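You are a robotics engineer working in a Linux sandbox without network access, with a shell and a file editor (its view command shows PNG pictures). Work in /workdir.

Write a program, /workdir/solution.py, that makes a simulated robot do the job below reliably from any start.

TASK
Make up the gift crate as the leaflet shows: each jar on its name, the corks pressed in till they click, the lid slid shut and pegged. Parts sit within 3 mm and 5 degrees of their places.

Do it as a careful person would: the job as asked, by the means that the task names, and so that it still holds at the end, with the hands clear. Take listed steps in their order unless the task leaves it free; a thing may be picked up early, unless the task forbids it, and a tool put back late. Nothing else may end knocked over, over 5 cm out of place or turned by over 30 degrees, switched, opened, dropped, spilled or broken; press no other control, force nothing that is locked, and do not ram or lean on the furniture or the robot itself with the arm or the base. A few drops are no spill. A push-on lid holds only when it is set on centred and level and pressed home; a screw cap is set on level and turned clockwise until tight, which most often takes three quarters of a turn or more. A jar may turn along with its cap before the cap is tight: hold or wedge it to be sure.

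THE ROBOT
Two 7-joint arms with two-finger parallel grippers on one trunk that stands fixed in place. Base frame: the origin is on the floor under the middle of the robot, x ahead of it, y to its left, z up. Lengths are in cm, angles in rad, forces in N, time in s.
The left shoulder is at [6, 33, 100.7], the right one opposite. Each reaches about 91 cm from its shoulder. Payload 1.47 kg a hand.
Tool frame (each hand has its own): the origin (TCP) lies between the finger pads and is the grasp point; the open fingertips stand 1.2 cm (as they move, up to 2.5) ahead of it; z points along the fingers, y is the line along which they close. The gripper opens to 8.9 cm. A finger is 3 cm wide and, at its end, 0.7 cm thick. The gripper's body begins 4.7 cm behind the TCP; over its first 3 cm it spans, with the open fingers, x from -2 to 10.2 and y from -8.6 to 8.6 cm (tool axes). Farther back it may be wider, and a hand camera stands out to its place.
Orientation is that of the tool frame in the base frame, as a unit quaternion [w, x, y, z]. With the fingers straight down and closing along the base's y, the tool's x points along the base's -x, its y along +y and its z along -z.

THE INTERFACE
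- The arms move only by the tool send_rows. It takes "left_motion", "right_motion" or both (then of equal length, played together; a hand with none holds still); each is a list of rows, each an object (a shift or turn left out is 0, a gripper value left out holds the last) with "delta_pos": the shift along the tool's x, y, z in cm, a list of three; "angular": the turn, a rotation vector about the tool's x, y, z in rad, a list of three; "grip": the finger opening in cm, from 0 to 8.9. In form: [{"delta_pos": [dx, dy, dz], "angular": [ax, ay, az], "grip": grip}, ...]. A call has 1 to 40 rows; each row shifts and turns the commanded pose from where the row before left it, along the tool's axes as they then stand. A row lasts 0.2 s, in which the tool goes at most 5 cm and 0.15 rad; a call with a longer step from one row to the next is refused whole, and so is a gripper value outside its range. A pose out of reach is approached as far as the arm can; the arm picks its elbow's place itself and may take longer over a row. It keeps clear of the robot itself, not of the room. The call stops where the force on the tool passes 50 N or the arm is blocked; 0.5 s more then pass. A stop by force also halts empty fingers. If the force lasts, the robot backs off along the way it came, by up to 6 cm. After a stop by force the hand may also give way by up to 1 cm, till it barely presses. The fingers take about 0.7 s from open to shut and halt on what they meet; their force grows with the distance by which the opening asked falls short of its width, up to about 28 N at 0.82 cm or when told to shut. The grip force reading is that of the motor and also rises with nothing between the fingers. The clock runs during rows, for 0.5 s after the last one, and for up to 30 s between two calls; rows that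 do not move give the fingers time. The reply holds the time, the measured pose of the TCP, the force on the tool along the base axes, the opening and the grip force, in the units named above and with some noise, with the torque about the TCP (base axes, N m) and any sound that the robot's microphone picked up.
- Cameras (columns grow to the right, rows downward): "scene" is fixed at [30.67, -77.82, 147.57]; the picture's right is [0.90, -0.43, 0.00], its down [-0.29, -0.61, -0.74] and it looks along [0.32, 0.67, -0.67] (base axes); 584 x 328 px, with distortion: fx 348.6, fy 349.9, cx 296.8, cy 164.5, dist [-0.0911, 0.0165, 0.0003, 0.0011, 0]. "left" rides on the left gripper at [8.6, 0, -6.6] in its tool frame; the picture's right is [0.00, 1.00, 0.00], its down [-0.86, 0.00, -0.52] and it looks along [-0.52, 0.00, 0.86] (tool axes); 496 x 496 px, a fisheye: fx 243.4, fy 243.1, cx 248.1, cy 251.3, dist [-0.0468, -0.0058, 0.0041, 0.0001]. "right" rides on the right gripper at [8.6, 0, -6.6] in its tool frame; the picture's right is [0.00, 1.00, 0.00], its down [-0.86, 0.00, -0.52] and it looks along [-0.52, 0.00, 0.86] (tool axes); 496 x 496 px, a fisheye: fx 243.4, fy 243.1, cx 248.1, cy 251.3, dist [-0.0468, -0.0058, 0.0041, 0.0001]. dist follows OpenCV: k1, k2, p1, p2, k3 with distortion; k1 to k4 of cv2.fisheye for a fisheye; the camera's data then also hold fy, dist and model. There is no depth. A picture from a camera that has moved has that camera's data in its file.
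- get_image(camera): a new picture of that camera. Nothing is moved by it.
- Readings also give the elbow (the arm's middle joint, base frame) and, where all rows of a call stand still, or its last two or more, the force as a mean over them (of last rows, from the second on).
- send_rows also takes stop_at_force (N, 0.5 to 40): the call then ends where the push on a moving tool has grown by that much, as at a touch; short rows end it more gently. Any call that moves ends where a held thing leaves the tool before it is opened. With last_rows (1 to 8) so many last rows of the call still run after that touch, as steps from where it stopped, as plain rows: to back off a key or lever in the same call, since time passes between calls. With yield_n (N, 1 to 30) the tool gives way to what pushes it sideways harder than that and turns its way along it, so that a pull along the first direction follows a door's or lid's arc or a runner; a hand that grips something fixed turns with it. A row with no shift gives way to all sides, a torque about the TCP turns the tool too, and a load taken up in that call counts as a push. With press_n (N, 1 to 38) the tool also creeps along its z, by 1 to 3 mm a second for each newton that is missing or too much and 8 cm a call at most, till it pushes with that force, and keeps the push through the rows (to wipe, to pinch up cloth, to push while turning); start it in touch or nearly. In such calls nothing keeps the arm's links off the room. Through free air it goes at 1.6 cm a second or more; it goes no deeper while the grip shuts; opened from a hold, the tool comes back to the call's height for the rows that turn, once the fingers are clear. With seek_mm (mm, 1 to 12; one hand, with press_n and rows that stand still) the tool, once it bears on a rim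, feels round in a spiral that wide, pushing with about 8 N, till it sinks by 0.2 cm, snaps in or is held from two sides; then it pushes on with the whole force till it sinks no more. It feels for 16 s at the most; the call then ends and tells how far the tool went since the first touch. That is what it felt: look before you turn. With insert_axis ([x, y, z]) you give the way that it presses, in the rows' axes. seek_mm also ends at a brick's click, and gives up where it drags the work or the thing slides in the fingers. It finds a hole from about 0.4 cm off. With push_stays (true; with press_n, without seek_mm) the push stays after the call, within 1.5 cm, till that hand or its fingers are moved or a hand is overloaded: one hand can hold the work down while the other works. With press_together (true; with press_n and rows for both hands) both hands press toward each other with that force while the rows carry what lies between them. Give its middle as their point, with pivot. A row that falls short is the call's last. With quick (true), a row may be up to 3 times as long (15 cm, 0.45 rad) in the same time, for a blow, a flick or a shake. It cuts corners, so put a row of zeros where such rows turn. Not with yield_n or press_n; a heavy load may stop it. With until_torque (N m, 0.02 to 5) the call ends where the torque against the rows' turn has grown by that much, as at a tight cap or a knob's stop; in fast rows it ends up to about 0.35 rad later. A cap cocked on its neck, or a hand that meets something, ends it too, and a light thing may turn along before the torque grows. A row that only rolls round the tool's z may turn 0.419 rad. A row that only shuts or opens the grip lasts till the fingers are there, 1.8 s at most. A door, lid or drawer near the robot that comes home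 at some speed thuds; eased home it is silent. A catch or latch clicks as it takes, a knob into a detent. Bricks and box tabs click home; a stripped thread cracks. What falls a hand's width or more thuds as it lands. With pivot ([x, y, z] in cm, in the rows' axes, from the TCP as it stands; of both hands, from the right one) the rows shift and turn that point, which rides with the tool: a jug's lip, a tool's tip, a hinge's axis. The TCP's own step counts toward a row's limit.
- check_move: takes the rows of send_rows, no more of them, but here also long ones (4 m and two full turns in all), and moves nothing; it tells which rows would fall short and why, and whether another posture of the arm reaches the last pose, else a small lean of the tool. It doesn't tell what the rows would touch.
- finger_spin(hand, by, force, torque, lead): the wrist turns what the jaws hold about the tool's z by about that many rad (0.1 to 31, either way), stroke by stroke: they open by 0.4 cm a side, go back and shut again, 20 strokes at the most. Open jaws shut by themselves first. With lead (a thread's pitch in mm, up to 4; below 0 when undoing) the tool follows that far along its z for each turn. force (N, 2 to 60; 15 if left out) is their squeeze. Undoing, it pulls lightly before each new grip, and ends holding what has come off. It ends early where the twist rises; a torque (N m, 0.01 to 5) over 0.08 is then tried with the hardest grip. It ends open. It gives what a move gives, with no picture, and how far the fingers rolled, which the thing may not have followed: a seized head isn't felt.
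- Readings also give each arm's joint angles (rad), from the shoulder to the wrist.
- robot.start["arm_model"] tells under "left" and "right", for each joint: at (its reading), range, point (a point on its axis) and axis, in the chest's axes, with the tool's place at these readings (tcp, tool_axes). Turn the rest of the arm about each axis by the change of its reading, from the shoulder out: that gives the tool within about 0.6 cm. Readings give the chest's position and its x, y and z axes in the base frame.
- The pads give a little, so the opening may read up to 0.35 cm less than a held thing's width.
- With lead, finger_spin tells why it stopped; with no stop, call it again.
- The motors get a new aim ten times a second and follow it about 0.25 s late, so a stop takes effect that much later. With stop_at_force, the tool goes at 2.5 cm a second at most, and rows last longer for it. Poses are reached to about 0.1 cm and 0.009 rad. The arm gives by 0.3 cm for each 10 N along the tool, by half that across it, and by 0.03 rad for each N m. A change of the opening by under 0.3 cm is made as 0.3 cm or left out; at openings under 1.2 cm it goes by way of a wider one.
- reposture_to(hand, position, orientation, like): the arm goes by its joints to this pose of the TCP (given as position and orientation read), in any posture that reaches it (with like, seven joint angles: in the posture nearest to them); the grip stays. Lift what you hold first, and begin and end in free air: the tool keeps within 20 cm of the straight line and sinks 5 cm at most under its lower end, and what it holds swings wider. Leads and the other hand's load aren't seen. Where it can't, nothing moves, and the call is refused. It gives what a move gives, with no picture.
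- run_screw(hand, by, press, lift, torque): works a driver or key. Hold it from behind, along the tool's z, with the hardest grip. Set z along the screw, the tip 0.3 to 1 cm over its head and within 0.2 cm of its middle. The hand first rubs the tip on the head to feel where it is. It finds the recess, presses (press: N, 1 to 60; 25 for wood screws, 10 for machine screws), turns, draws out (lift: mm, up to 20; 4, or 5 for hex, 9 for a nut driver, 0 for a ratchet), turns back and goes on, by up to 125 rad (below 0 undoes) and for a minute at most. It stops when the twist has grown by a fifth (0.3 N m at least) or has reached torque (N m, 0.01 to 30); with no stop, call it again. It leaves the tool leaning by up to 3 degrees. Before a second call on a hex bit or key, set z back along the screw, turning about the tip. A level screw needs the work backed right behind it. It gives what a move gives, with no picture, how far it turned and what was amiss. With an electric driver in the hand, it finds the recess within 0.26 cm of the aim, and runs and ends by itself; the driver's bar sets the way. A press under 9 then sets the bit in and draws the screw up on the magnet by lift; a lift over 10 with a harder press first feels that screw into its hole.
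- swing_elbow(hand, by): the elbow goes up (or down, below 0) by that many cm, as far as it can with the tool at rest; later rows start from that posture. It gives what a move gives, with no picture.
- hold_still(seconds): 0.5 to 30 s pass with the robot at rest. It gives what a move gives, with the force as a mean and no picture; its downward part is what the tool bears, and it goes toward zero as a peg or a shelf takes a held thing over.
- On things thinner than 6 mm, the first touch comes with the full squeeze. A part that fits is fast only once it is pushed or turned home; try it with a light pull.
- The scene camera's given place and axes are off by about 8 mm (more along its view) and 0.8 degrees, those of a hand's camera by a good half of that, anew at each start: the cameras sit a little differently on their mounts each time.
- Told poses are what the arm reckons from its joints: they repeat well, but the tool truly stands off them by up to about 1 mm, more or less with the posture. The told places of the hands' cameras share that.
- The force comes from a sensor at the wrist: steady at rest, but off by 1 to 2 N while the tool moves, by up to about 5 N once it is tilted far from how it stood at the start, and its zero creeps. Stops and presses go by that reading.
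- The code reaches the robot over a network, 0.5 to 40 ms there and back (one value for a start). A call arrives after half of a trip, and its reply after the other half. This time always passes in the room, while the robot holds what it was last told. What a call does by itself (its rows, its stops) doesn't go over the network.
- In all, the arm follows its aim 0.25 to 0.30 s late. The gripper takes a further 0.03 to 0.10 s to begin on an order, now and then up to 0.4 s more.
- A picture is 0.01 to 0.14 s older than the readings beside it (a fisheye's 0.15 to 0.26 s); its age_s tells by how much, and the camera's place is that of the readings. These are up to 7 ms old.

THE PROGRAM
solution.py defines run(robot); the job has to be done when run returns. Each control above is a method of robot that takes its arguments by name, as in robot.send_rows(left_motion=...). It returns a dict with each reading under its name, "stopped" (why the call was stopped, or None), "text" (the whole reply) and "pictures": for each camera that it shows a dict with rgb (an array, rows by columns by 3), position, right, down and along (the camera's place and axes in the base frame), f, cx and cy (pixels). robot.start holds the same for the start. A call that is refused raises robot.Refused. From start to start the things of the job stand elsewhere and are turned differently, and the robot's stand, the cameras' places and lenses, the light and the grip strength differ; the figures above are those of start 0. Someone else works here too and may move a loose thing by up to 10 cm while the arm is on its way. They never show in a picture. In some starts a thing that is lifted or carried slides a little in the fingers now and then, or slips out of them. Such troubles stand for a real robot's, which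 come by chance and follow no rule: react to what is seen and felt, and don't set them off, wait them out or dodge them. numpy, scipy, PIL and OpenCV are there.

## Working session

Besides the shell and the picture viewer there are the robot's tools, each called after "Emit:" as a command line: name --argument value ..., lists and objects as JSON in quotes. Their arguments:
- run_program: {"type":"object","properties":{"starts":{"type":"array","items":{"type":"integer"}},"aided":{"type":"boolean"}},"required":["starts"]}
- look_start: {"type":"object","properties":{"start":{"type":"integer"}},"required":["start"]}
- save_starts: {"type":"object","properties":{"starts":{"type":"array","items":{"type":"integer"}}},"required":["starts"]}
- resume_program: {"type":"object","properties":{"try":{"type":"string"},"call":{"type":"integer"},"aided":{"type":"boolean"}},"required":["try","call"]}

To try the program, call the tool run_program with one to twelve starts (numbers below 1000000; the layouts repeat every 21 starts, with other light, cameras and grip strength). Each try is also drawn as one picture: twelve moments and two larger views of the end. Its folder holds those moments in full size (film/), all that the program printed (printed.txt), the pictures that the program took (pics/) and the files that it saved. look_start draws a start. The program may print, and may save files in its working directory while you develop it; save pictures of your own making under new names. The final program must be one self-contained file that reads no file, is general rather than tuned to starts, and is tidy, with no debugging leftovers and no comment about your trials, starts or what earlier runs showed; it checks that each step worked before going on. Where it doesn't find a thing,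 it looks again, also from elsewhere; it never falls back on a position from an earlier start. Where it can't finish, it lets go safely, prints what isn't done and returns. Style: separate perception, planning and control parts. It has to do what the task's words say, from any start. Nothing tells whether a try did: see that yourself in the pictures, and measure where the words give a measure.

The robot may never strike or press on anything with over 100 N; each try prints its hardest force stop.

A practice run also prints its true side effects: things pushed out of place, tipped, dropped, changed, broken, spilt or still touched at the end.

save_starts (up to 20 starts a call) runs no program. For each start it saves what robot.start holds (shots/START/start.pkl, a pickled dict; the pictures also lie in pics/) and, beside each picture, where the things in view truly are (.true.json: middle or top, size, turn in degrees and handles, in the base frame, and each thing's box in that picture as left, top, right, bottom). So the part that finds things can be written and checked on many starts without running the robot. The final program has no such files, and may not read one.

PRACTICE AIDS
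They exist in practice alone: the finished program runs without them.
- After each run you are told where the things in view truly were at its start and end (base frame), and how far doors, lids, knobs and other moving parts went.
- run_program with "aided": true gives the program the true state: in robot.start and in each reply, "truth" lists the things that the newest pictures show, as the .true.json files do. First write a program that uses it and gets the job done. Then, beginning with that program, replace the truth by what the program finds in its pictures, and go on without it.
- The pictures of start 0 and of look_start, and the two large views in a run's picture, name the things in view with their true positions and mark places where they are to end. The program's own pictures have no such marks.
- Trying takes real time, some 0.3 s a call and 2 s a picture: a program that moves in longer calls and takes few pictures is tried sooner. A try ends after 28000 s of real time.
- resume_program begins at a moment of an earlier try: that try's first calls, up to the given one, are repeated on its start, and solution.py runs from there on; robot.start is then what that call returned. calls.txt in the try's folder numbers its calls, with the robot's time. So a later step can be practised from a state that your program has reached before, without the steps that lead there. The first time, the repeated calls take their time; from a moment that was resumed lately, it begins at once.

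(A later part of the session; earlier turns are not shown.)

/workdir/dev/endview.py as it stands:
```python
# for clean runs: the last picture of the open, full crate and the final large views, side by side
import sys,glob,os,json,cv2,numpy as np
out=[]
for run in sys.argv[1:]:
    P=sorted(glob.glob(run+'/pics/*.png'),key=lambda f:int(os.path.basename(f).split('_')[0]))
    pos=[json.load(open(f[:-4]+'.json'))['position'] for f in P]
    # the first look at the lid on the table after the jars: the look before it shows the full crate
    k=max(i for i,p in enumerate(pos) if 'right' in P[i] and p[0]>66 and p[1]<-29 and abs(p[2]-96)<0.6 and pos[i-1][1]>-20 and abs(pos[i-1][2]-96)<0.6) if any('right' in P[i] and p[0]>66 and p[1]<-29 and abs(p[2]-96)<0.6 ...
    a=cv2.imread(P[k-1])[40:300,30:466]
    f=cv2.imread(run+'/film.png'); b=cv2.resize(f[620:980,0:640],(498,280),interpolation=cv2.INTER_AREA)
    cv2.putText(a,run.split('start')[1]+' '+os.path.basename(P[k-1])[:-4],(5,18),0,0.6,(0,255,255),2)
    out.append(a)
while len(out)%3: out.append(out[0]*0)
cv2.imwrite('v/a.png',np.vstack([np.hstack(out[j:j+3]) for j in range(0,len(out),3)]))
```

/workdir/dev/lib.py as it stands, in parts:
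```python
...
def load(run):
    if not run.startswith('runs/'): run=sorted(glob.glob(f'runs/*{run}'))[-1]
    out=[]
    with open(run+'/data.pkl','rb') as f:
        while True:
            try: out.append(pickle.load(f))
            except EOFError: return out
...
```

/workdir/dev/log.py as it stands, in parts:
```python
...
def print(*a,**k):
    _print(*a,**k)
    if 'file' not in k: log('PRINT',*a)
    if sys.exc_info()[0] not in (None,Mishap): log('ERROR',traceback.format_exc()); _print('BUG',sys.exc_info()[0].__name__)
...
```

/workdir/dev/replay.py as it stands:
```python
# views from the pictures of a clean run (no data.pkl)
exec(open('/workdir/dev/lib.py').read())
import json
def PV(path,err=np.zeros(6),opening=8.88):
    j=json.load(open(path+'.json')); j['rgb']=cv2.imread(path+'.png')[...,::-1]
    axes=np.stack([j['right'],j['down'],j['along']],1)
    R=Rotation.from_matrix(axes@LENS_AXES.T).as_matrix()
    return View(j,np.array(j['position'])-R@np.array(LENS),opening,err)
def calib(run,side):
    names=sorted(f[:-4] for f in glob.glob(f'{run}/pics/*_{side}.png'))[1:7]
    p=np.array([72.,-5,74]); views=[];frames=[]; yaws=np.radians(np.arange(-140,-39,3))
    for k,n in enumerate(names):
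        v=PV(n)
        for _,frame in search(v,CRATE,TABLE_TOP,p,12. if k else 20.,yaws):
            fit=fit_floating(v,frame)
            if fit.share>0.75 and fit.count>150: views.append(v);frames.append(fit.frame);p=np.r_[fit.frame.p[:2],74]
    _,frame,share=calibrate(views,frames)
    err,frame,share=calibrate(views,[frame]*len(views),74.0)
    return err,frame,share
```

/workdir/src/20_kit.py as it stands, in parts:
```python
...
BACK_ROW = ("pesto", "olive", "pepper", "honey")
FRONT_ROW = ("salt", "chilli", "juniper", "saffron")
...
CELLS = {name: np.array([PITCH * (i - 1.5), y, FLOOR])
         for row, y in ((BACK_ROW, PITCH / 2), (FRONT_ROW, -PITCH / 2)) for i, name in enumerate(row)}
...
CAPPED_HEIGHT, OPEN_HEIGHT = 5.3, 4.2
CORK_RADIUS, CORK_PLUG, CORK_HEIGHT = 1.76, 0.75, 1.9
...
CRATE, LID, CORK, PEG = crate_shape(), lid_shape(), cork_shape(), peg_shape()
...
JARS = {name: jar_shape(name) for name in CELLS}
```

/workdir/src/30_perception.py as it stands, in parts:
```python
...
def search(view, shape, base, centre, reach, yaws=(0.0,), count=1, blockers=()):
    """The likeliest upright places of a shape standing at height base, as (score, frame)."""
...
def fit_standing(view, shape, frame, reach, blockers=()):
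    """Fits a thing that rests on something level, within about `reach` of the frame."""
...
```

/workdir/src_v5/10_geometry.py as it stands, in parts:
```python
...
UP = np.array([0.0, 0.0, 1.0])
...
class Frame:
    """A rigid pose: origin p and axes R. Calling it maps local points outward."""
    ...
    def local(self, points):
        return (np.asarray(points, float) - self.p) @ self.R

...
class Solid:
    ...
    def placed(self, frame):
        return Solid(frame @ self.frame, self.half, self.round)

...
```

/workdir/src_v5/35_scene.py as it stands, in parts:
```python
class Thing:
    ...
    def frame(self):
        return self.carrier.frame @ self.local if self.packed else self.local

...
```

View /workdir/v/a.png

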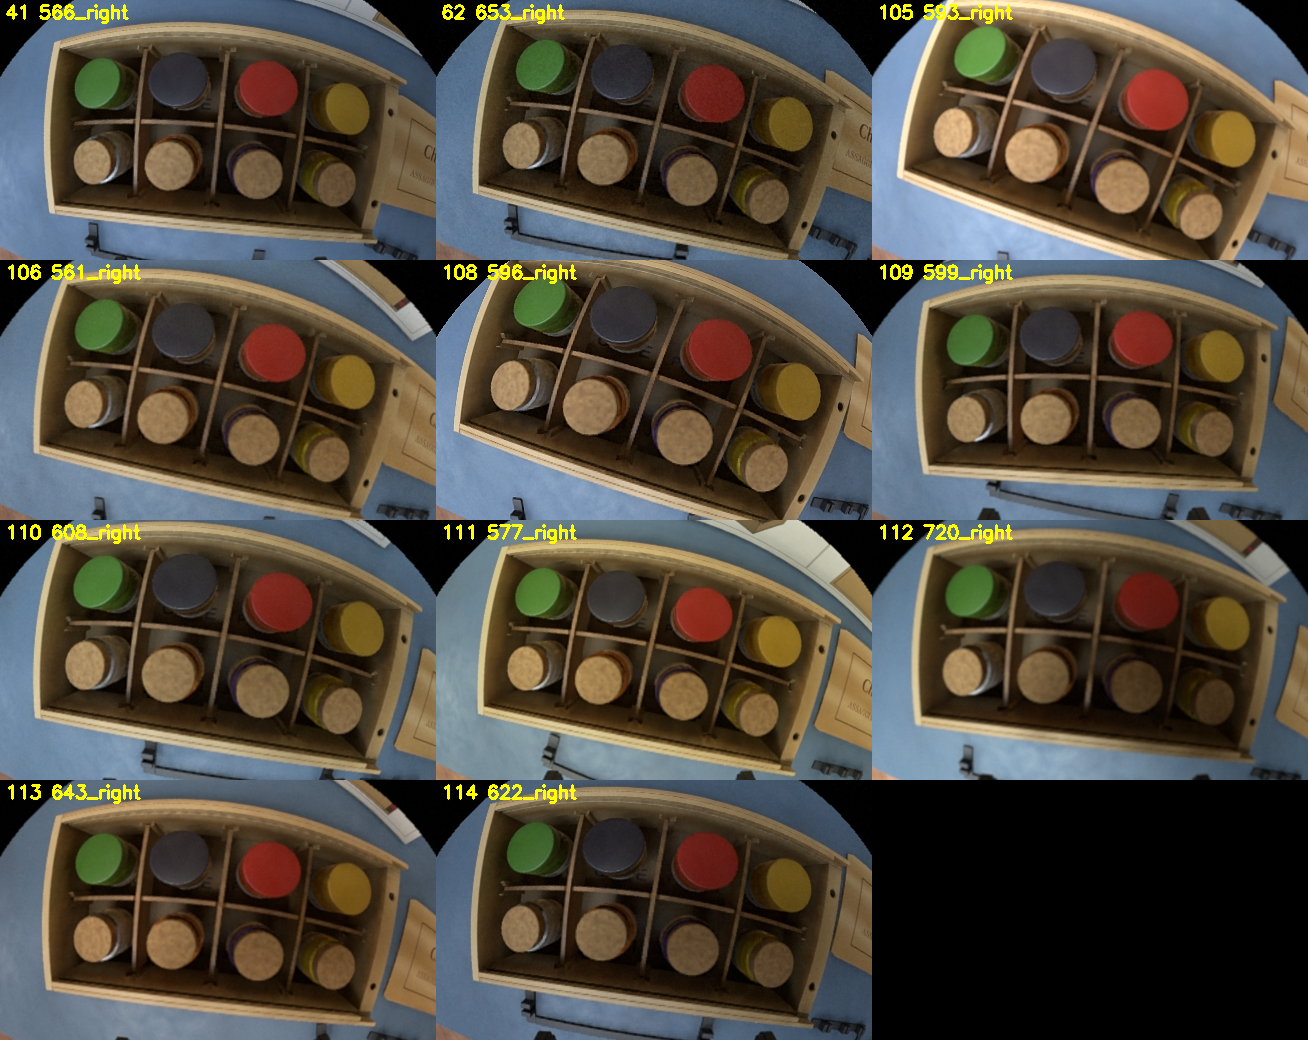

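Emit:
run_program --starts '[115,116,117,118,119,120,121,122,123,124,125,133]'

```text
start 115: the program ran to its end; ended at 1355 s after 639 calls; force stops 0; side effects: none; picture: runs/048_start115/film.png
truly, at the start (base frame, cm): gift crate middle [72.0, -4.6, 77.7], turned -93.0 degrees; long divider middle [54.4, -8.2, 76.2], turned -98.0 degrees; short divider middle [57.0, -27.6, 76.2], turned 4.0 degrees; short divider middle [57.3, -32.0, 76.2], turned 4.0 degrees; short divider middle [57.6, -36.4, 76.2], turned 4.0 degrees; pesto jar middle [83.4, 34.5, 76.6], turned -68.0 degrees; olive jar middle [82.5, 20.8, 76.6], turned -70.0 degrees; pepper jar middle [75.4, 26.7, 76.6], turned -86.0 degrees; honey jar middle [88.0, 12.6, 76.6], turned -124.0 degrees; salt jar middle [70.3, 38.3, 76.1], turned -119.0 degrees; chilli jar middle [68.7, 28.8, 76.1], turned -74.0 degrees; juniper jar middle [65.9, 21.8, 76.1], turned -70.0 degrees; saffron jar middle [72.7, 19.4, 76.1], turned -107.0 degrees; sliding lid middle [77.1, -37.0, 75.0], turned -89.0 degrees; lid peg middle [57.6, -43.9, 76.6], turned -79.0 degrees; lid peg middle [61.5, -43.1, 76.6], turned -79.0 degrees
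truly, at the end (base frame, cm): gift crate middle [70.0, -4.6, 77.7], turned -94.0 degrees; sliding lid middle [70.0, -5.0, 81.4], turned -94.0 degrees; lid peg middle [65.0, -17.4, 81.4], turned -62.0 degrees; lid peg middle [73.0, -18.0, 81.4], turned -70.0 degrees; peg block middle [59.5, -43.5, 75.3], turned 11.0 degrees; divider rack middle [57.3, -32.2, 74.8], turned 3.0 degrees; divider rest middle [54.4, -8.2, 74.8], turned -98.0 degrees
Trouble with the lid: the lid or a neighbour has moved.
The crate is made up.

start 116: the program ran to its end; ended at 1224 s after 587 calls; force stops 0; side effects: none; picture: runs/048_start116/film.png
truly, at the start (base frame, cm): gift crate middle [69.1, -4.5, 77.7], turned -87.0 degrees; long divider middle [56.1, -1.2, 76.2], turned -86.0 degrees; short divider middle [58.2, -26.7, 76.2], turned -6.0 degrees; short divider middle [57.8, -31.1, 76.2], turned -6.0 degrees; short divider middle [57.3, -35.4, 76.2], turned -6.0 degrees; pesto jar middle [88.0, 38.1, 76.6], turned -77.0 degrees; olive jar middle [81.8, 31.0, 76.6], turned -72.0 degrees; pepper jar middle [84.7, 23.6, 76.6], turned -118.0 degrees; honey jar middle [76.4, 15.6, 76.6], turned -73.0 degrees; salt jar middle [74.7, 40.8, 76.1], turned -104.0 degrees; chilli jar middle [68.2, 32.8, 76.1], turned -91.0 degrees; juniper jar middle [72.1, 24.4, 76.1], turned -91.0 degrees; saffron jar middle [68.2, 16.2, 76.1], turned -114.0 degrees; sliding lid middle [75.8, -37.0, 75.0], turned -96.0 degrees; lid peg middle [57.7, -43.1, 76.6], turned -109.0 degrees; lid peg middle [61.5, -44.4, 76.6], turned -109.0 degrees
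truly, at the end (base frame, cm): gift crate middle [69.3, -4.2, 77.7], turned -87.0 degrees; sliding lid middle [69.3, -4.6, 81.4], turned -86.0 degrees; lid peg middle [66.1, -17.6, 81.5], turned -90.0 degrees; lid peg middle [74.1, -17.1, 81.4], turned -98.0 degrees; peg block middle [59.6, -43.7, 75.3], turned -19.0 degrees; divider rack middle [57.8, -31.1, 74.8], turned -6.0 degrees
The crate is made up.

start 117: the program ran to its end; ended at 1332 s after 639 calls; force stops 0; side effects: none; picture: runs/048_start117/film.png
truly, at the start (base frame, cm): gift crate middle [72.1, -6.6, 77.7], turned -85.0 degrees; long divider middle [55.9, -10.0, 76.2], turned -101.0 degrees; short divider middle [57.8, -27.1, 76.2], turned 0.0 degrees; short divider middle [57.8, -31.5, 76.2], turned 0.0 degrees; short divider middle [57.9, -35.9, 76.2], turned 0.0 degrees; pesto jar middle [82.5, 32.0, 76.6], turned -79.0 degrees; olive jar middle [85.3, 23.6, 76.6], turned -69.0 degrees; pepper jar middle [74.8, 23.5, 76.6], turned -103.0 degrees; honey jar middle [85.4, 6.0, 76.6], turned -105.0 degrees; salt jar middle [71.8, 41.4, 76.1], turned -69.0 degrees; chilli jar middle [75.3, 30.4, 76.1], turned -116.0 degrees; juniper jar middle [67.9, 23.2, 76.1], turned -72.0 degrees; saffron jar middle [71.7, 14.0, 76.1], turned -111.0 degrees; sliding lid middle [75.7, -37.1, 75.0], turned -95.0 degrees; lid peg middle [55.1, -44.6, 76.6], turned -120.0 degrees; lid peg middle [58.6, -46.5, 76.6], turned -120.0 degrees
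truly, at the end (base frame, cm): gift crate middle [71.2, -4.9, 77.7], turned -85.0 degrees; sliding lid middle [71.2, -5.3, 81.4], turned -85.0 degrees; lid peg middle [68.2, -18.3, 81.5], turned -108.0 degrees; lid peg middle [76.2, -17.7, 81.5], turned -109.0 degrees; peg block middle [56.9, -45.6, 75.3], turned -30.0 degrees; divider rack middle [57.8, -31.5, 74.8], turned 0.0 degrees; divider rest middle [55.9, -10.0, 74.8], turned -101.0 degrees
The crate is made up.

start 118: the program ran to its end; ended at 1351 s after 621 calls; force stops 0; side effects: none; picture: runs/048_start118/film.png
truly, at the start (base frame, cm): gift crate middle [70.4, -6.8, 77.7], turned -94.0 degrees; long divider middle [56.9, -4.8, 76.2], turned -94.0 degrees; short divider middle [57.8, -25.5, 76.2], turned 1.0 degrees; short divider middle [57.9, -29.9, 76.2], turned 1.0 degrees; short divider middle [57.9, -34.3, 76.2], turned 1.0 degrees; pesto jar middle [86.3, 34.4, 76.6], turned -74.0 degrees; olive jar middle [75.7, 32.4, 76.6], turned -85.0 degrees; pepper jar middle [78.6, 26.3, 76.6], turned -88.0 degrees; honey jar middle [76.2, 17.4, 76.6], turned -101.0 degrees; salt jar middle [66.3, 36.4, 76.1], turned -78.0 degrees; chilli jar middle [65.8, 29.5, 76.1], turned -81.0 degrees; juniper jar middle [68.9, 20.8, 76.1], turned -87.0 degrees; saffron jar middle [65.9, 12.0, 76.1], turned -103.0 degrees; sliding lid middle [80.6, -37.6, 75.0], turned -97.0 degrees; lid peg middle [55.5, -42.4, 76.6], turned -76.0 degrees; lid peg middle [59.4, -41.4, 76.6], turned -76.0 degrees
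truly, at the end (base frame, cm): gift crate middle [70.7, -5.9, 77.7], turned -95.0 degrees; sliding lid middle [70.7, -6.3, 81.4], turned -95.0 degrees; lid peg middle [65.6, -18.7, 81.5], turned -58.0 degrees; lid peg middle [73.6, -19.3, 81.4], turned -65.0 degrees; peg block middle [57.5, -42.0, 75.3], turned 15.0 degrees; divider rack middle [57.8, -29.8, 74.8], turned 2.0 degrees; divider rest middle [56.8, -4.8, 74.8], turned -93.0 degrees
Trouble with the long divider: the long divider slipped out of the fingers.
The crate is made up.

start 119: the program ran to its end; ended at 1587 s after 735 calls; force stops 0; side effects: none; picture: runs/048_start119/film.png
truly, at the start (base frame, cm): gift crate middle [70.9, -4.4, 77.7], turned -95.0 degrees; long divider middle [55.6, -10.1, 76.2], turned -91.0 degrees; short divider middle [57.1, -27.2, 76.2], turned 4.0 degrees; short divider middle [57.4, -31.6, 76.2], turned 4.0 degrees; short divider middle [57.7, -36.0, 76.2], turned 4.0 degrees; pesto jar middle [83.4, 23.9, 76.6], turned -71.0 degrees; olive jar middle [76.1, 28.8, 76.6], turned -88.0 degrees; pepper jar middle [75.1, 21.4, 76.6], turned -79.0 degrees; honey jar middle [76.9, 13.9, 76.6], turned -92.0 degrees; salt jar middle [78.8, 35.4, 76.1], turned -65.0 degrees; chilli jar middle [67.8, 29.5, 76.1], turned -66.0 degrees; juniper jar middle [68.5, 21.5, 76.1], turned -98.0 degrees; saffron jar middle [67.6, 14.0, 76.1], turned -85.0 degrees; sliding lid middle [73.5, -38.9, 75.0], turned -85.0 degrees; lid peg middle [54.1, -45.7, 76.6], turned -90.0 degrees; lid peg middle [58.1, -45.7, 76.6], turned -90.0 degrees
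truly, at the end (base frame, cm): gift crate middle [71.0, -4.3, 77.7], turned -95.0 degrees; sliding lid middle [70.9, -4.7, 81.4], turned -95.0 degrees; lid peg middle [65.9, -17.1, 81.5], turned -72.0 degrees; lid peg middle [73.8, -17.8, 81.5], turned -80.0 degrees; peg block middle [56.1, -45.7, 75.3], turned 0.0 degrees; divider rack middle [57.4, -31.6, 74.8], turned 4.0 degrees; divider rest middle [55.6, -10.1, 74.8], turned -91.0 degrees
Trouble with the pepper jar: the pepper jar slipped out of the fingers.
Trouble with the chilli jar: the chilli jar slipped out of the fingers.
The crate is made up.

start 120: the program ran to its end; ended at 1350 s after 637 calls; force stops 0; side effects: none; picture: runs/048_start120/film.png
truly, at the start (base frame, cm): gift crate middle [71.1, -4.0, 77.7], turned -82.0 degrees; long divider middle [56.0, -2.1, 76.2], turned -97.0 degrees; short divider middle [58.2, -25.3, 76.2], turned -5.0 degrees; short divider middle [57.8, -29.7, 76.2], turned -5.0 degrees; short divider middle [57.4, -34.1, 76.2], turned -5.0 degrees; pesto jar middle [85.6, 26.7, 76.6], turned -68.0 degrees; olive jar middle [83.9, 19.2, 76.6], turned -91.0 degrees; pepper jar middle [76.1, 22.5, 76.6], turned -79.0 degrees; honey jar middle [74.7, 16.0, 76.6], turned -84.0 degrees; salt jar middle [75.3, 29.4, 76.1], turned -88.0 degrees; chilli jar middle [68.1, 29.8, 76.1], turned -90.0 degrees; juniper jar middle [65.4, 22.3, 76.1], turned -92.0 degrees; saffron jar middle [67.1, 15.6, 76.1], turned -88.0 degrees; sliding lid middle [75.1, -39.1, 75.0], turned -93.0 degrees; lid peg middle [53.9, -44.8, 76.6], turned -70.0 degrees; lid peg middle [57.7, -43.4, 76.6], turned -70.0 degrees
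truly, at the end (base frame, cm): gift crate middle [70.2, -4.9, 77.7], turned -80.0 degrees; sliding lid middle [70.3, -5.3, 81.4], turned -80.0 degrees; lid peg middle [76.5, -17.2, 81.4], turned -53.0 degrees; lid peg middle [68.6, -18.6, 81.5], turned -53.0 degrees; peg block middle [55.8, -44.1, 75.3], turned 20.0 degrees; divider rack middle [57.8, -29.7, 74.8], turned -5.0 degrees
Trouble with the juniper jar: the juniper jar or a neighbour has moved.
The crate is made up.

start 121: the program ran to its end; ended at 1661 s after 752 calls; force stops 0; side effects: none; picture: runs/048_start121/film.png
truly, at the start (base frame, cm): gift crate middle [75.5, -6.4, 77.7], turned -98.0 degrees; long divider middle [59.3, -1.1, 76.2], turned -103.0 degrees; short divider middle [58.5, -24.9, 76.2], turned -6.0 degrees; short divider middle [58.0, -29.2, 76.2], turned -6.0 degrees; short divider middle [57.5, -33.6, 76.2], turned -6.0 degrees; pesto jar middle [85.1, 37.7, 76.6], turned -89.0 degrees; olive jar middle [82.8, 23.1, 76.6], turned -63.0 degrees; pepper jar middle [74.8, 25.9, 76.6], turned -95.0 degrees; honey jar middle [74.1, 17.4, 76.6], turned -73.0 degrees; salt jar middle [76.4, 40.2, 76.1], turned -85.0 degrees; chilli jar middle [67.7, 32.7, 76.1], turned -74.0 degrees; juniper jar middle [68.6, 24.3, 76.1], turned -87.0 degrees; saffron jar middle [65.5, 18.0, 76.1], turned -91.0 degrees; sliding lid middle [75.3, -39.6, 75.0], turned -100.0 degrees; lid peg middle [54.9, -41.1, 76.6], turned -104.0 degrees; lid peg middle [58.7, -42.1, 76.6], turned -104.0 degrees
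truly, at the end (base frame, cm): gift crate middle [71.8, -0.6, 77.7], turned -93.0 degrees; sliding lid middle [71.8, -1.0, 81.4], turned -93.0 degrees; lid peg middle [67.1, -13.6, 81.4], turned -85.0 degrees; lid peg middle [75.1, -14.0, 81.4], turned -93.0 degrees; peg block middle [56.8, -41.6, 75.3], turned -14.0 degrees; divider rack middle [58.0, -29.3, 74.8], turned -6.0 degrees
Trouble with the honey jar: the honey jar or a neighbour has moved.
Trouble with the honey jar: the honey jar slipped out of the fingers.
Trouble with the juniper jar: the juniper jar slipped out of the fingers.
Trouble with the juniper jar: the juniper jar slipped out of the fingers.
The crate is made up.

start 122: the program ran to its end; ended at 1367 s after 629 calls; force stops 0; side effects: none; picture: runs/048_start122/film.png
truly, at the start (base frame, cm): gift crate middle [69.9, -6.4, 77.7], turned -92.0 degrees; long divider middle [54.0, -8.7, 76.2], turned -95.0 degrees; short divider middle [58.0, -28.1, 76.2], turned -2.0 degrees; short divider middle [57.9, -32.5, 76.2], turned -2.0 degrees; short divider middle [57.7, -36.9, 76.2], turned -2.0 degrees; pesto jar middle [75.7, 40.5, 76.6], turned -84.0 degrees; olive jar middle [79.6, 29.2, 76.6], turned -83.0 degrees; pepper jar middle [77.5, 22.1, 76.6], turned -108.0 degrees; honey jar middle [83.7, 14.1, 76.6], turned -77.0 degrees; salt jar middle [68.4, 38.4, 76.1], turned -85.0 degrees; chilli jar middle [70.2, 31.8, 76.1], turned -72.0 degrees; juniper jar middle [67.6, 22.9, 76.1], turned -51.0 degrees; saffron jar middle [70.0, 12.2, 76.1], turned -61.0 degrees; sliding lid middle [77.1, -39.0, 75.0], turned -82.0 degrees; lid peg middle [56.9, -47.1, 76.6], turned -122.0 degrees; lid peg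 middle [60.2, -49.2, 76.6], turned -122.0 degrees
truly, at the end (base frame, cm): gift crate middle [70.3, -6.2, 77.7], turned -92.0 degrees; sliding lid middle [70.2, -6.5, 81.4], turned -92.0 degrees; lid peg middle [73.7, -19.5, 81.5], turned -108.0 degrees; lid peg middle [65.7, -19.2, 81.5], turned -109.0 degrees; peg block middle [58.5, -48.2, 75.3], turned -32.0 degrees; divider rack middle [57.9, -32.5, 74.8], turned -2.0 degrees; divider rest middle [53.9, -8.7, 74.8], turned -95.0 degrees
Trouble with the olive jar: the olive jar or a neighbour has moved.
Trouble with the salt jar: the salt jar slipped out of the fingers.
The crate is made up.

start 123: the program ran to its end; ended at 1317 s after 629 calls; force stops 0; side effects: none; picture: runs/048_start123/film.png
truly, at the start (base frame, cm): gift crate middle [72.0, -4.7, 77.7], turned -88.0 degrees; long divider middle [57.6, -7.1, 76.2], turned -95.0 degrees; short divider middle [58.3, -28.8, 76.2], turned -10.0 degrees; short divider middle [57.6, -33.2, 76.2], turned -10.0 degrees; short divider middle [56.9, -37.5, 76.2], turned -10.0 degrees; pesto jar middle [83.5, 30.2, 76.6], turned -94.0 degrees; olive jar middle [74.5, 30.9, 76.6], turned -96.0 degrees; pepper jar middle [81.6, 20.0, 76.6], turned -88.0 degrees; honey jar middle [74.2, 14.8, 76.6], turned -89.0 degrees; salt jar middle [68.2, 40.0, 76.1], turned -99.0 degrees; chilli jar middle [66.9, 31.5, 76.1], turned -88.0 degrees; juniper jar middle [70.1, 23.7, 76.1], turned -88.0 degrees; saffron jar middle [68.1, 16.2, 76.1], turned -83.0 degrees; sliding lid middle [80.9, -38.7, 75.0], turned -90.0 degrees; lid peg middle [56.1, -49.4, 76.6], turned -85.0 degrees; lid peg middle [60.0, -49.1, 76.6], turned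 -85.0 degrees
truly, at the end (base frame, cm): gift crate middle [72.0, -4.5, 77.7], turned -87.0 degrees; sliding lid middle [72.0, -4.9, 81.4], turned -87.0 degrees; lid peg middle [76.6, -17.5, 81.4], turned -75.0 degrees; lid peg middle [68.6, -17.9, 81.5], turned -68.0 degrees; peg block middle [58.0, -49.2, 75.3], turned 5.0 degrees; divider rack middle [57.6, -33.2, 74.8], turned -10.0 degrees; divider rest middle [57.6, -7.1, 74.8], turned -95.0 degrees
The crate is made up.

start 124: the program ran to its end; ended at 1427 s after 650 calls; force stops 0; side effects: none; picture: runs/048_start124/film.png
truly, at the start (base frame, cm): gift crate middle [69.2, -6.3, 77.7], turned -87.0 degrees; long divider middle [55.9, -6.6, 76.2], turned -81.0 degrees; short divider middle [57.9, -25.0, 76.2], turned 1.0 degrees; short divider middle [57.9, -29.4, 76.2], turned 1.0 degrees; short divider middle [58.0, -33.8, 76.2], turned 1.0 degrees; pesto jar middle [82.6, 33.3, 76.6], turned -93.0 degrees; olive jar middle [74.3, 32.2, 76.6], turned -73.0 degrees; pepper jar middle [75.1, 23.8, 76.6], turned -110.0 degrees; honey jar middle [75.5, 15.1, 76.6], turned -116.0 degrees; salt jar middle [76.3, 41.1, 76.1], turned -85.0 degrees; chilli jar middle [67.0, 33.4, 76.1], turned -108.0 degrees; juniper jar middle [67.1, 23.0, 76.1], turned -90.0 degrees; saffron jar middle [66.6, 13.7, 76.1], turned -85.0 degrees; sliding lid middle [80.6, -39.2, 75.0], turned -87.0 degrees; lid peg middle [58.2, -48.8, 76.6], turned -80.0 degrees; lid peg middle [62.1, -48.1, 76.6], turned -80.0 degrees
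truly, at the end (base frame, cm): gift crate middle [69.4, -6.2, 77.7], turned -87.0 degrees; sliding lid middle [69.4, -6.6, 81.4], turned -87.0 degrees; lid peg middle [66.0, -19.6, 81.4], turned -63.0 degrees; lid peg middle [74.0, -19.2, 81.4], turned -70.0 degrees; peg block middle [60.2, -48.4, 75.3], turned 10.0 degrees; divider rack middle [58.0, -29.5, 74.8], turned 0.0 degrees; divider rest middle [55.9, -6.6, 74.8], turned -81.0 degrees
Trouble with the long divider: the long divider slipped out of the fingers.
Trouble with the pesto jar: the pesto jar or a neighbour has moved.
The crate is made up.

start 125: the program ran to its end; ended at 1619 s after 736 calls; force stops 0; side effects: none; picture: runs/048_start125/film.png
truly, at the start (base frame, cm): gift crate middle [71.8, -6.4, 77.7], turned -92.0 degrees; long divider middle [56.8, -2.1, 76.2], turned -87.0 degrees; short divider middle [58.5, -26.6, 76.2], turned -6.0 degrees; short divider middle [58.1, -31.0, 76.2], turned -6.0 degrees; short divider middle [57.6, -35.4, 76.2], turned -6.0 degrees; pesto jar middle [85.3, 29.7, 76.6], turned -72.0 degrees; olive jar middle [78.3, 33.7, 76.6], turned -98.0 degrees; pepper jar middle [84.0, 13.7, 76.6], turned -110.0 degrees; honey jar middle [75.7, 15.3, 76.6], turned -89.0 degrees; salt jar middle [66.2, 38.5, 76.1], turned -114.0 degrees; chilli jar middle [78.5, 26.2, 76.1], turned -107.0 degrees; juniper jar middle [66.1, 24.9, 76.1], turned -108.0 degrees; saffron jar middle [68.4, 13.8, 76.1], turned -98.0 degrees; sliding lid middle [75.3, -36.7, 75.0], turned -88.0 degrees; lid peg middle [53.9, -44.0, 76.6], turned -107.0 degrees; lid peg middle [57.7, -45.2, 76.6], turned -107.0 degrees
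truly, at the end (base frame, cm): gift crate middle [70.0, -6.2, 77.7], turned -91.0 degrees; sliding lid middle [69.9, -6.6, 81.4], turned -91.0 degrees; lid peg middle [65.7, -19.3, 81.5], turned -93.0 degrees; lid peg middle [73.7, -19.4, 81.5], turned -93.0 degrees; peg block middle [55.8, -44.6, 75.3], turned -17.0 degrees; divider rack middle [58.1, -31.0, 74.8], turned -6.0 degrees
Trouble with short divider 2: the short divider slipped out of the fingers.
Trouble with the saffron jar: the saffron jar slipped out of the fingers.
Trouble with the saffron jar: the saffron jar slipped out of the fingers.
The crate is made up.

start 133: the program ran to its end; ended at 1303 s after 618 calls; force stops 0; side effects: none; picture: runs/048_start133/film.png
truly, at the start (base frame, cm): gift crate middle [71.5, -3.6, 77.7], turned -85.0 degrees; long divider middle [55.9, -1.8, 76.2], turned -91.0 degrees; short divider middle [58.0, -28.8, 76.2], turned 1.0 degrees; short divider middle [58.1, -33.2, 76.2], turned 1.0 degrees; short divider middle [58.2, -37.6, 76.2], turned 1.0 degrees; pesto jar middle [75.4, 39.2, 76.6], turned -124.0 degrees; olive jar middle [78.6, 29.4, 76.6], turned -56.0 degrees; pepper jar middle [79.3, 21.2, 76.6], turned -88.0 degrees; honey jar middle [78.5, 15.2, 76.6], turned -98.0 degrees; salt jar middle [66.9, 37.6, 76.1], turned -96.0 degrees; chilli jar middle [71.0, 30.8, 76.1], turned -103.0 degrees; juniper jar middle [70.7, 21.7, 76.1], turned -77.0 degrees; saffron jar middle [70.1, 15.5, 76.1], turned -88.0 degrees; sliding lid middle [75.2, -40.4, 75.0], turned -94.0 degrees; lid peg middle [55.6, -47.0, 76.6], turned -59.0 degrees; lid peg middle [59.0, -45.0, 76.6], turned -59.0 degrees
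truly, at the end (base frame, cm): gift crate middle [70.0, -8.3, 77.7], turned -84.0 degrees; sliding lid middle [70.1, -8.7, 81.4], turned -84.0 degrees; lid peg middle [75.5, -21.0, 81.4], turned -45.0 degrees; lid peg middle [67.5, -21.8, 81.4], turned -45.0 degrees; peg block middle [57.3, -46.0, 75.3], turned 31.0 degrees; divider rack middle [58.1, -33.2, 74.8], turned 1.0 degrees
Trouble with calibrating the left camera: the crate moved between the views.
The crate is made up.
```

```bash
cd /workdir; cp solution.py dev/solution_048.py; python dev/endview.py runs/048_start{115,116,117,118,119,120,121,122,123,124,125,133}; python - <<'EOF'
import cv2,numpy as np
out=[]
for s in (115,116,117,118,119,120,121,122,123,124,125,133):
    a=cv2.imread(sorted(__import__('glob').glob(f'/workdir/runs/048_start{s}/film/*'))[-1]); 
    if s==115: print(sorted(__import__('os').listdir(f'/workdir/runs/048_start{s}/film')),a.shape)
    a=cv2.resize(a,(432,int(432*a.shape[0]/a.shape[1])),interpolation=cv2.INTER_AREA)
    cv2.putText(a,str(s),(5,18),0,0.6,(0,255,255),2); out.append(a)
cv2.imwrite('/workdir/v/b.png',np.vstack([np.hstack(out[j:j+3]) for j in range(0,12,3)]))
EOF
```

```text
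['00_0s.png', '01_40s.png', '02_98s.png', '03_140s.png', '04_207s.png', '05_322s.png', '06_449s.png', '07_695s.png', '08_816s.png', '09_955s.png', '10_1185s.png', '11_1355s.png'] (400, 640, 3)
```

View /workdir/v/a.png

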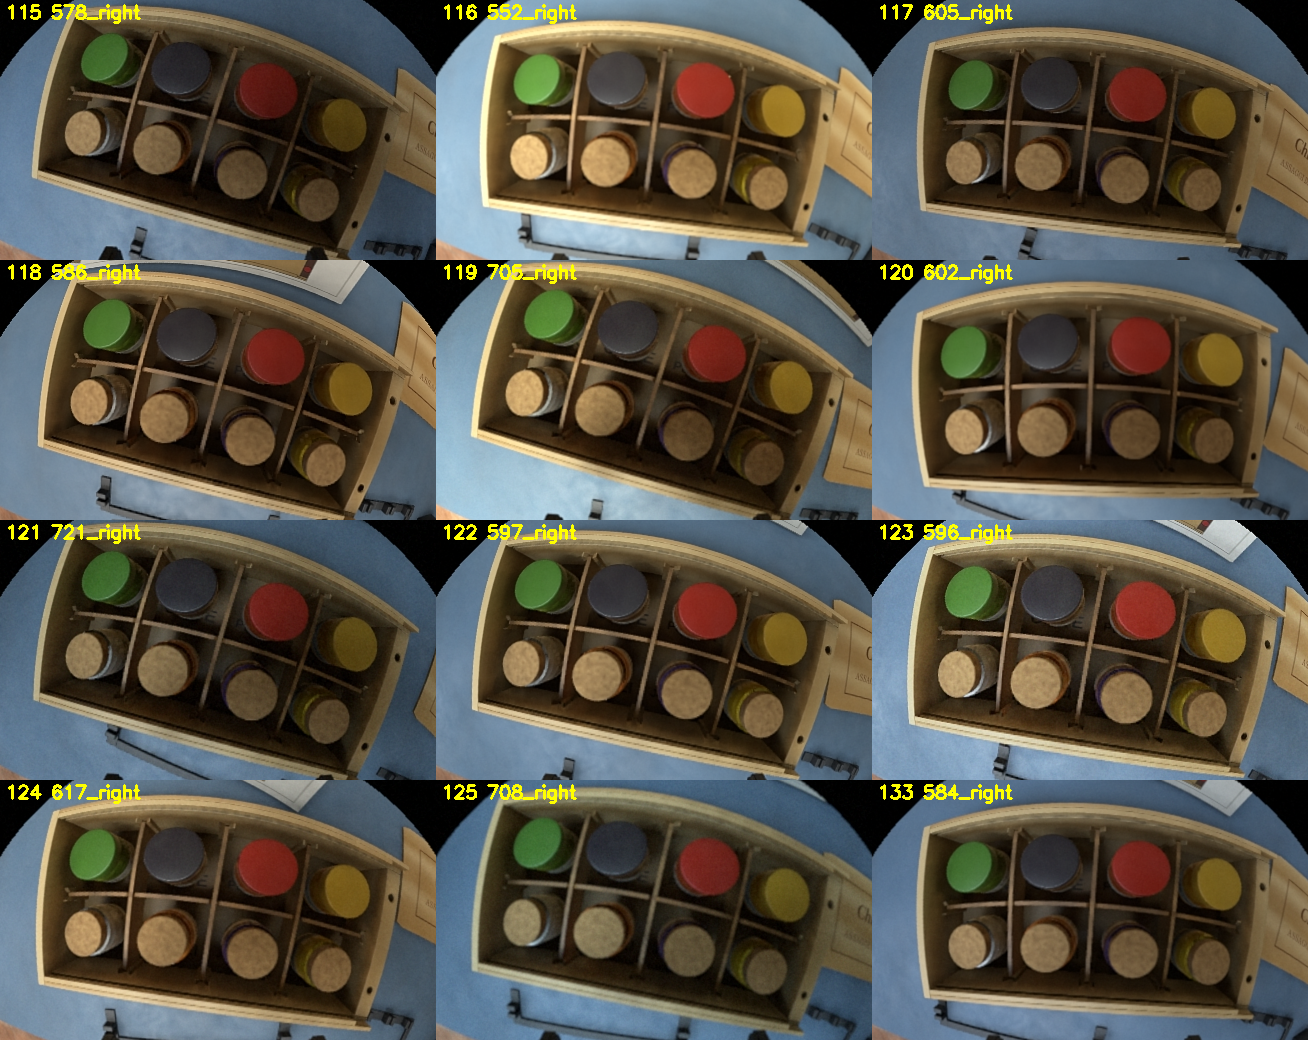

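View /workdir/v/b.png

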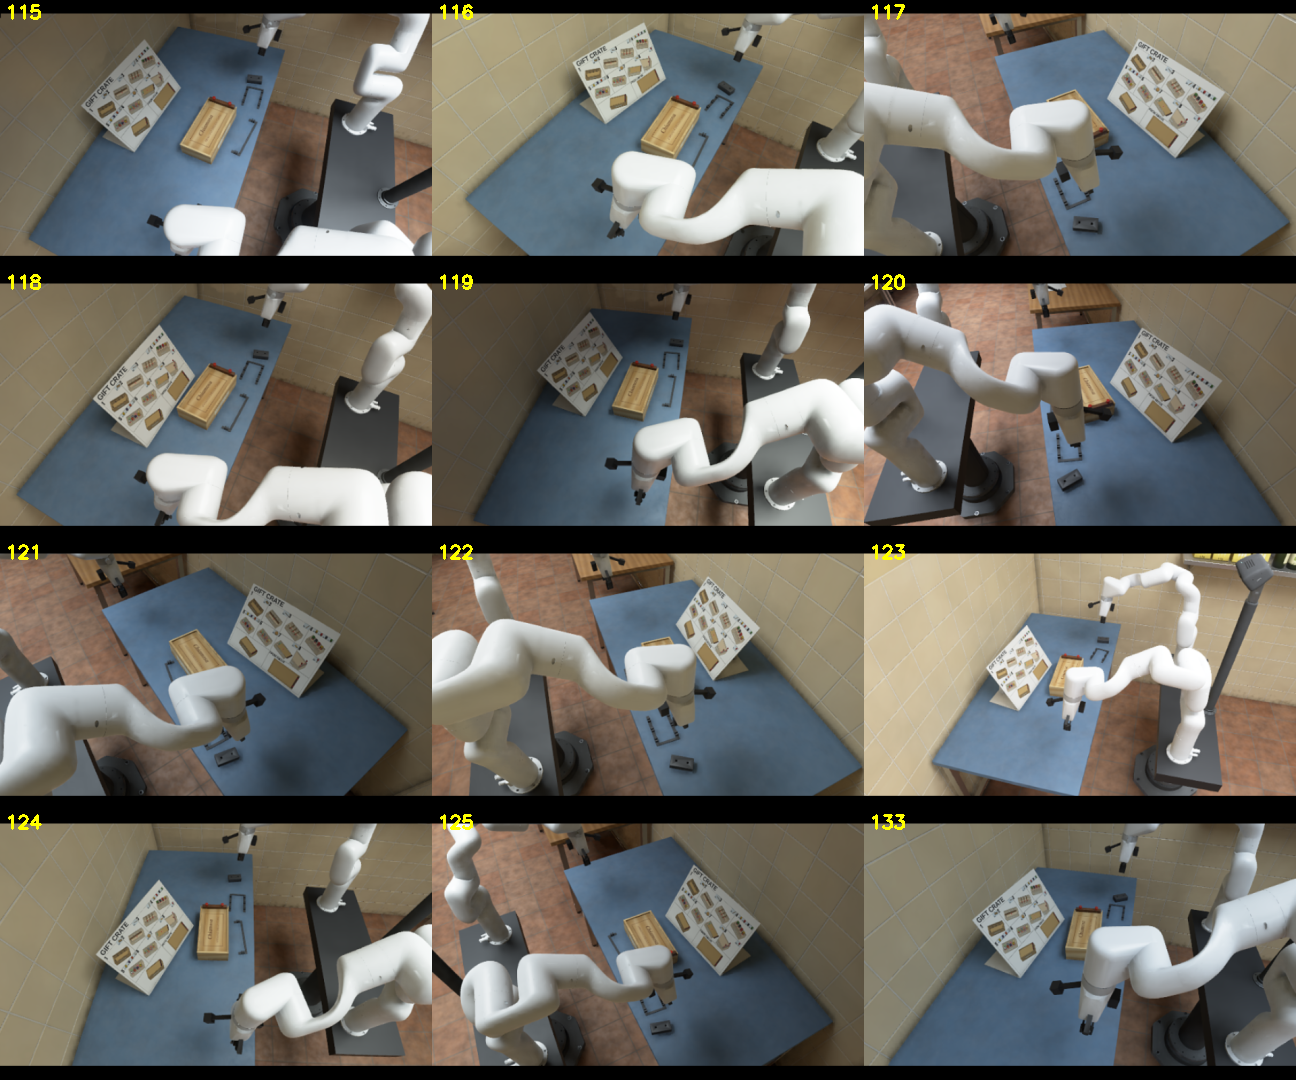

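```bash
cd /workdir; cat > dev/t_meas.py <<'EOF'
exec(open('/workdir/dev/replay.py').read())
import os
for run in sys.argv[1:]:
    P=sorted(glob.glob(run+'/pics/*.png'),key=lambda f:int(os.path.basename(f).split('_')[0]))
    pos=[json.load(open(f[:-4]+'.json'))['position'] for f in P]
    k=max(i for i,p in enumerate(pos) if 'right' in P[i] and p[0]>66 and p[1]<-29 and abs(p[2]-96)<0.6 and pos[i-1][1]>-20 and abs(pos[i-1][2]-96)<0.6)
    err,_,sh=calib(run,'right'); v=PV(P[k-1][:-4],err)
    tops={n:(JARS[n],0) if n in BACK_ROW else (CORK,OPEN_HEIGHT-CORK_PLUG) for n in CELLS}
    best=None
    for _,f in search(v,CRATE,74,np.r_[v.eye.p[:2],74],5.,np.radians(np.arange(-120,-60,2)),2):
        for _ in range(2):
            B=[s.placed(f@Frame(CELLS[n]+UP*z)) for n,(shp,z) in tops.items() for s in shp.solids+JARS[n].solids*(z>0)*0]+[s.placed(f@Frame(CELLS[n])) for n in FRONT_ROW for s in JARS[n].solids]
            fit=fit_standing(v,CRATE,f,0.6,B); f=fit.frame
        if not best or fit.count>best.count: best=fit
    c=best.frame; E=[]
    for n,(shp,z) in tops.items():
        fit=fit_standing(v,shp,c@Frame(CELLS[n]+UP*z),1.0); E.append(np.linalg.norm((c.local(fit.frame.p)-CELLS[n])[:2]))
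    print(run.split('start')[1],'cal %.2f crate %.2f'%(sh,best.share),'mm',np.round(np.array(E)*10,1))
EOF
(python dev/t_meas.py runs/048_start11* > /tmp/m1 & python dev/t_meas.py runs/048_start1[23]* > /tmp/m2; wait) 2>&1 | tail -5; cat /tmp/m1 /tmp/m2
```

```text
115 cal 1.00 crate 0.96 mm [0.9 0.8 1.4 1.  1.7 1.5 1.  1.2]
116 cal 1.00 crate 0.97 mm [1.  0.2 0.6 0.4 1.3 1.3 1.2 1.4]
117 cal 1.00 crate 0.96 mm [0.2 0.7 0.5 0.6 0.2 1.4 1.  1.4]
118 cal 1.00 crate 0.97 mm [0.6 0.8 1.1 0.8 1.2 0.7 1.  0.9]
119 cal 0.99 crate 1.00 mm [1.  0.6 0.4 1.4 0.4 1.1 1.4 0.2]
120 cal 1.00 crate 0.99 mm [0.7 1.4 0.9 0.7 1.2 1.1 0.9 1. ]
121 cal 1.00 crate 1.00 mm [0.8 1.5 0.6 0.5 0.9 1.3 1.5 1. ]
122 cal 1.00 crate 0.96 mm [0.5 0.5 0.4 0.6 0.4 0.8 1.6 1.6]
123 cal 1.00 crate 1.00 mm [0.5 1.2 0.3 1.1 0.9 1.1 1.5 1.9]
124 cal 1.00 crate 1.00 mm [1.5 0.8 0.4 0.5 1.2 1.  1.2 1.1]
125 cal 1.00 crate 0.94 mm [0.9 1.3 0.6 1.1 1.6 1.6 1.8 2.2]
133 cal 1.00 crate 0.96 mm [0.3 0.3 1.  0.7 0.9 0.3 0.5 0.5]
```

```bash
cd /workdir; cmp solution.py runs/048_start115/solution.py && echo same; wc -l solution.py; head -15 solution.py; grep -nE "open\(|pickle|truth|imread|imwrite|np\.load|sleep|TODO|debug|start [0-9]|run [0-9]|trial" solution.py; grep -n "print(" solution.py; grep -nE "#" solution.py | grep -v "====" | cut -c1-150; cat runs/048_*/printed.txt | grep -c slipped; grep -l slipped runs/048_*/printed.txt | wc -l; grep -l moved runs/048_*/printed.txt | wc -l
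```

```text
same
2581 solution.py
"""Makes up the gift crate: dividers, jars, corks, lid and pegs, in the leaflet's order.

The file has these parts: geometry and the robot's build, the kit's shapes, perception,
planning, control, and the job itself. Lengths are in cm, angles in rad, forces in N.
"""
import re
from functools import lru_cache
from itertools import product

import cv2
import numpy as np
from scipy import ndimage
from scipy.optimize import least_squares
from scipy.spatial import ConvexHull
from scipy.spatial.transform import Rotation
1221:def footprint(shape, frame):
1228:    plans = footprint(shape, frame), footprint(thing.shape, thing.frame)
2568:                print(f"Trouble with {what}: {mishap}.")
2577:        print(f"Not done: {undone}." if steps else "The crate is made up.")
19:# Geometry: frames and solids
77:        undo = np.linalg.inv(self.R)    # the transpose would let rounding errors grow from fit to fit
169:# The robot's build
174:WRIST_BEHIND, WRIST_ASIDE = 24.7, 7.6    # the wrist's centre, from the TCP and the tool's axis
175:MAX_STRETCH = 63.6                       # shoulder to wrist centre, short of a straight elbow
177:TIP_THICK, TIP_LONG = 0.72, 0.75         # the thin end of a finger
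178:FINGER_THICK, FINGER_LONG = 1.36, 3.95   # the finger up to where its link slants outward
179:LENS = np.array([8.6, 0.0, -6.6])        # hand camera in the tool frame
250:# The kit: shapes and colours of its parts, each in a frame under its middle
255:# Colour under the light that gives the table TABLE_RGB, and the spread of its tone.
276:# The crate's x runs towards its low end, where the lid goes in; its y points to the back.
410:        self.slope = 0.0    # of its axis as it lies on a level top
535:# Perception
815:    if shape in (CRATE, LID):    # their long sides fit just as well when they are off lengthwise
819:    if shape.crest and best.share < 0.75:    # seen almost edge-on, a shaded face blends into its own shadow
1103:        self.tried_grips = []    # tool poses from which it has not been got
1170:        return score * (0.5 if on_leaflet else 1.0), frame    # its drawings look much like the parts
1233:# Planning
1241:GRASP_SLACK, RELEASE_SLACK = 1.4, 0.4    # how much wider than the thing the fingers stand
1242:HEADROOM = 0.12                          # kept between the gripper and what lies under it
1243:CARRY_GAP = 1.2                          # kept around the gripper and its load on their way
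1244:SAG = 0.9                                # and more under the load, which may slide down in the fingers
1245:MIDDLE = np.array([61.0, 3.0, TABLE_TOP])    # where both arms work with ease
1246:EASY_REACH = 70.5                        # from a shoulder, with the fingers straight down
1526:LID_TRAVEL = 27.2     # from where its leading edge is level with the crate's low end
1527:LID_BORNE = 2.5       # from this depth on, the grooves carry it
1663:    solids = [solid.placed(Frame(-0.18 * UP)) for solid in scene.solids(without=thing)]    # the tips may touch them
1760:# Control
1781:        self.hold = None         # the frame of what it carries, in the tool frame
1783:        self.clicks = 0          # how many clicks were heard during its moves
1784:        self.aimed = self.pose   # the commanded pose, which the next rows go on from
1964:# Looking around: moves the cameras and keeps the scene up to date
2095:        names = sorted(CELLS, key=lambda name: name == "salt")    # glare can make any jar look white
2106:# The job
2122:        self.base = self.crate    # what things are being put into: the crate, and at the end its lid
2123:        self.origin = None        # where the thing in hand was taken from
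2124:        self.settled = None       # where the crate stood when it was last found to be within reach
2126:    # ---- taking and leaving ----
2262:    # ---- round things ----
2319:    # ---- the steps ----
2442:                hand.creep(self.lid_at(hand, 9.0), 5.0)    # it stops short if it has slid in the fingers
2444:        hand.move(hand.pose.shifted(self.crate.frame.R @ (0.2, 0.0, 0.7)), pace=0.3)    # frees a drooping lid
2567:            except Exception as mishap:    # whatever it is, the hands have to be cleared
11
6
6
```

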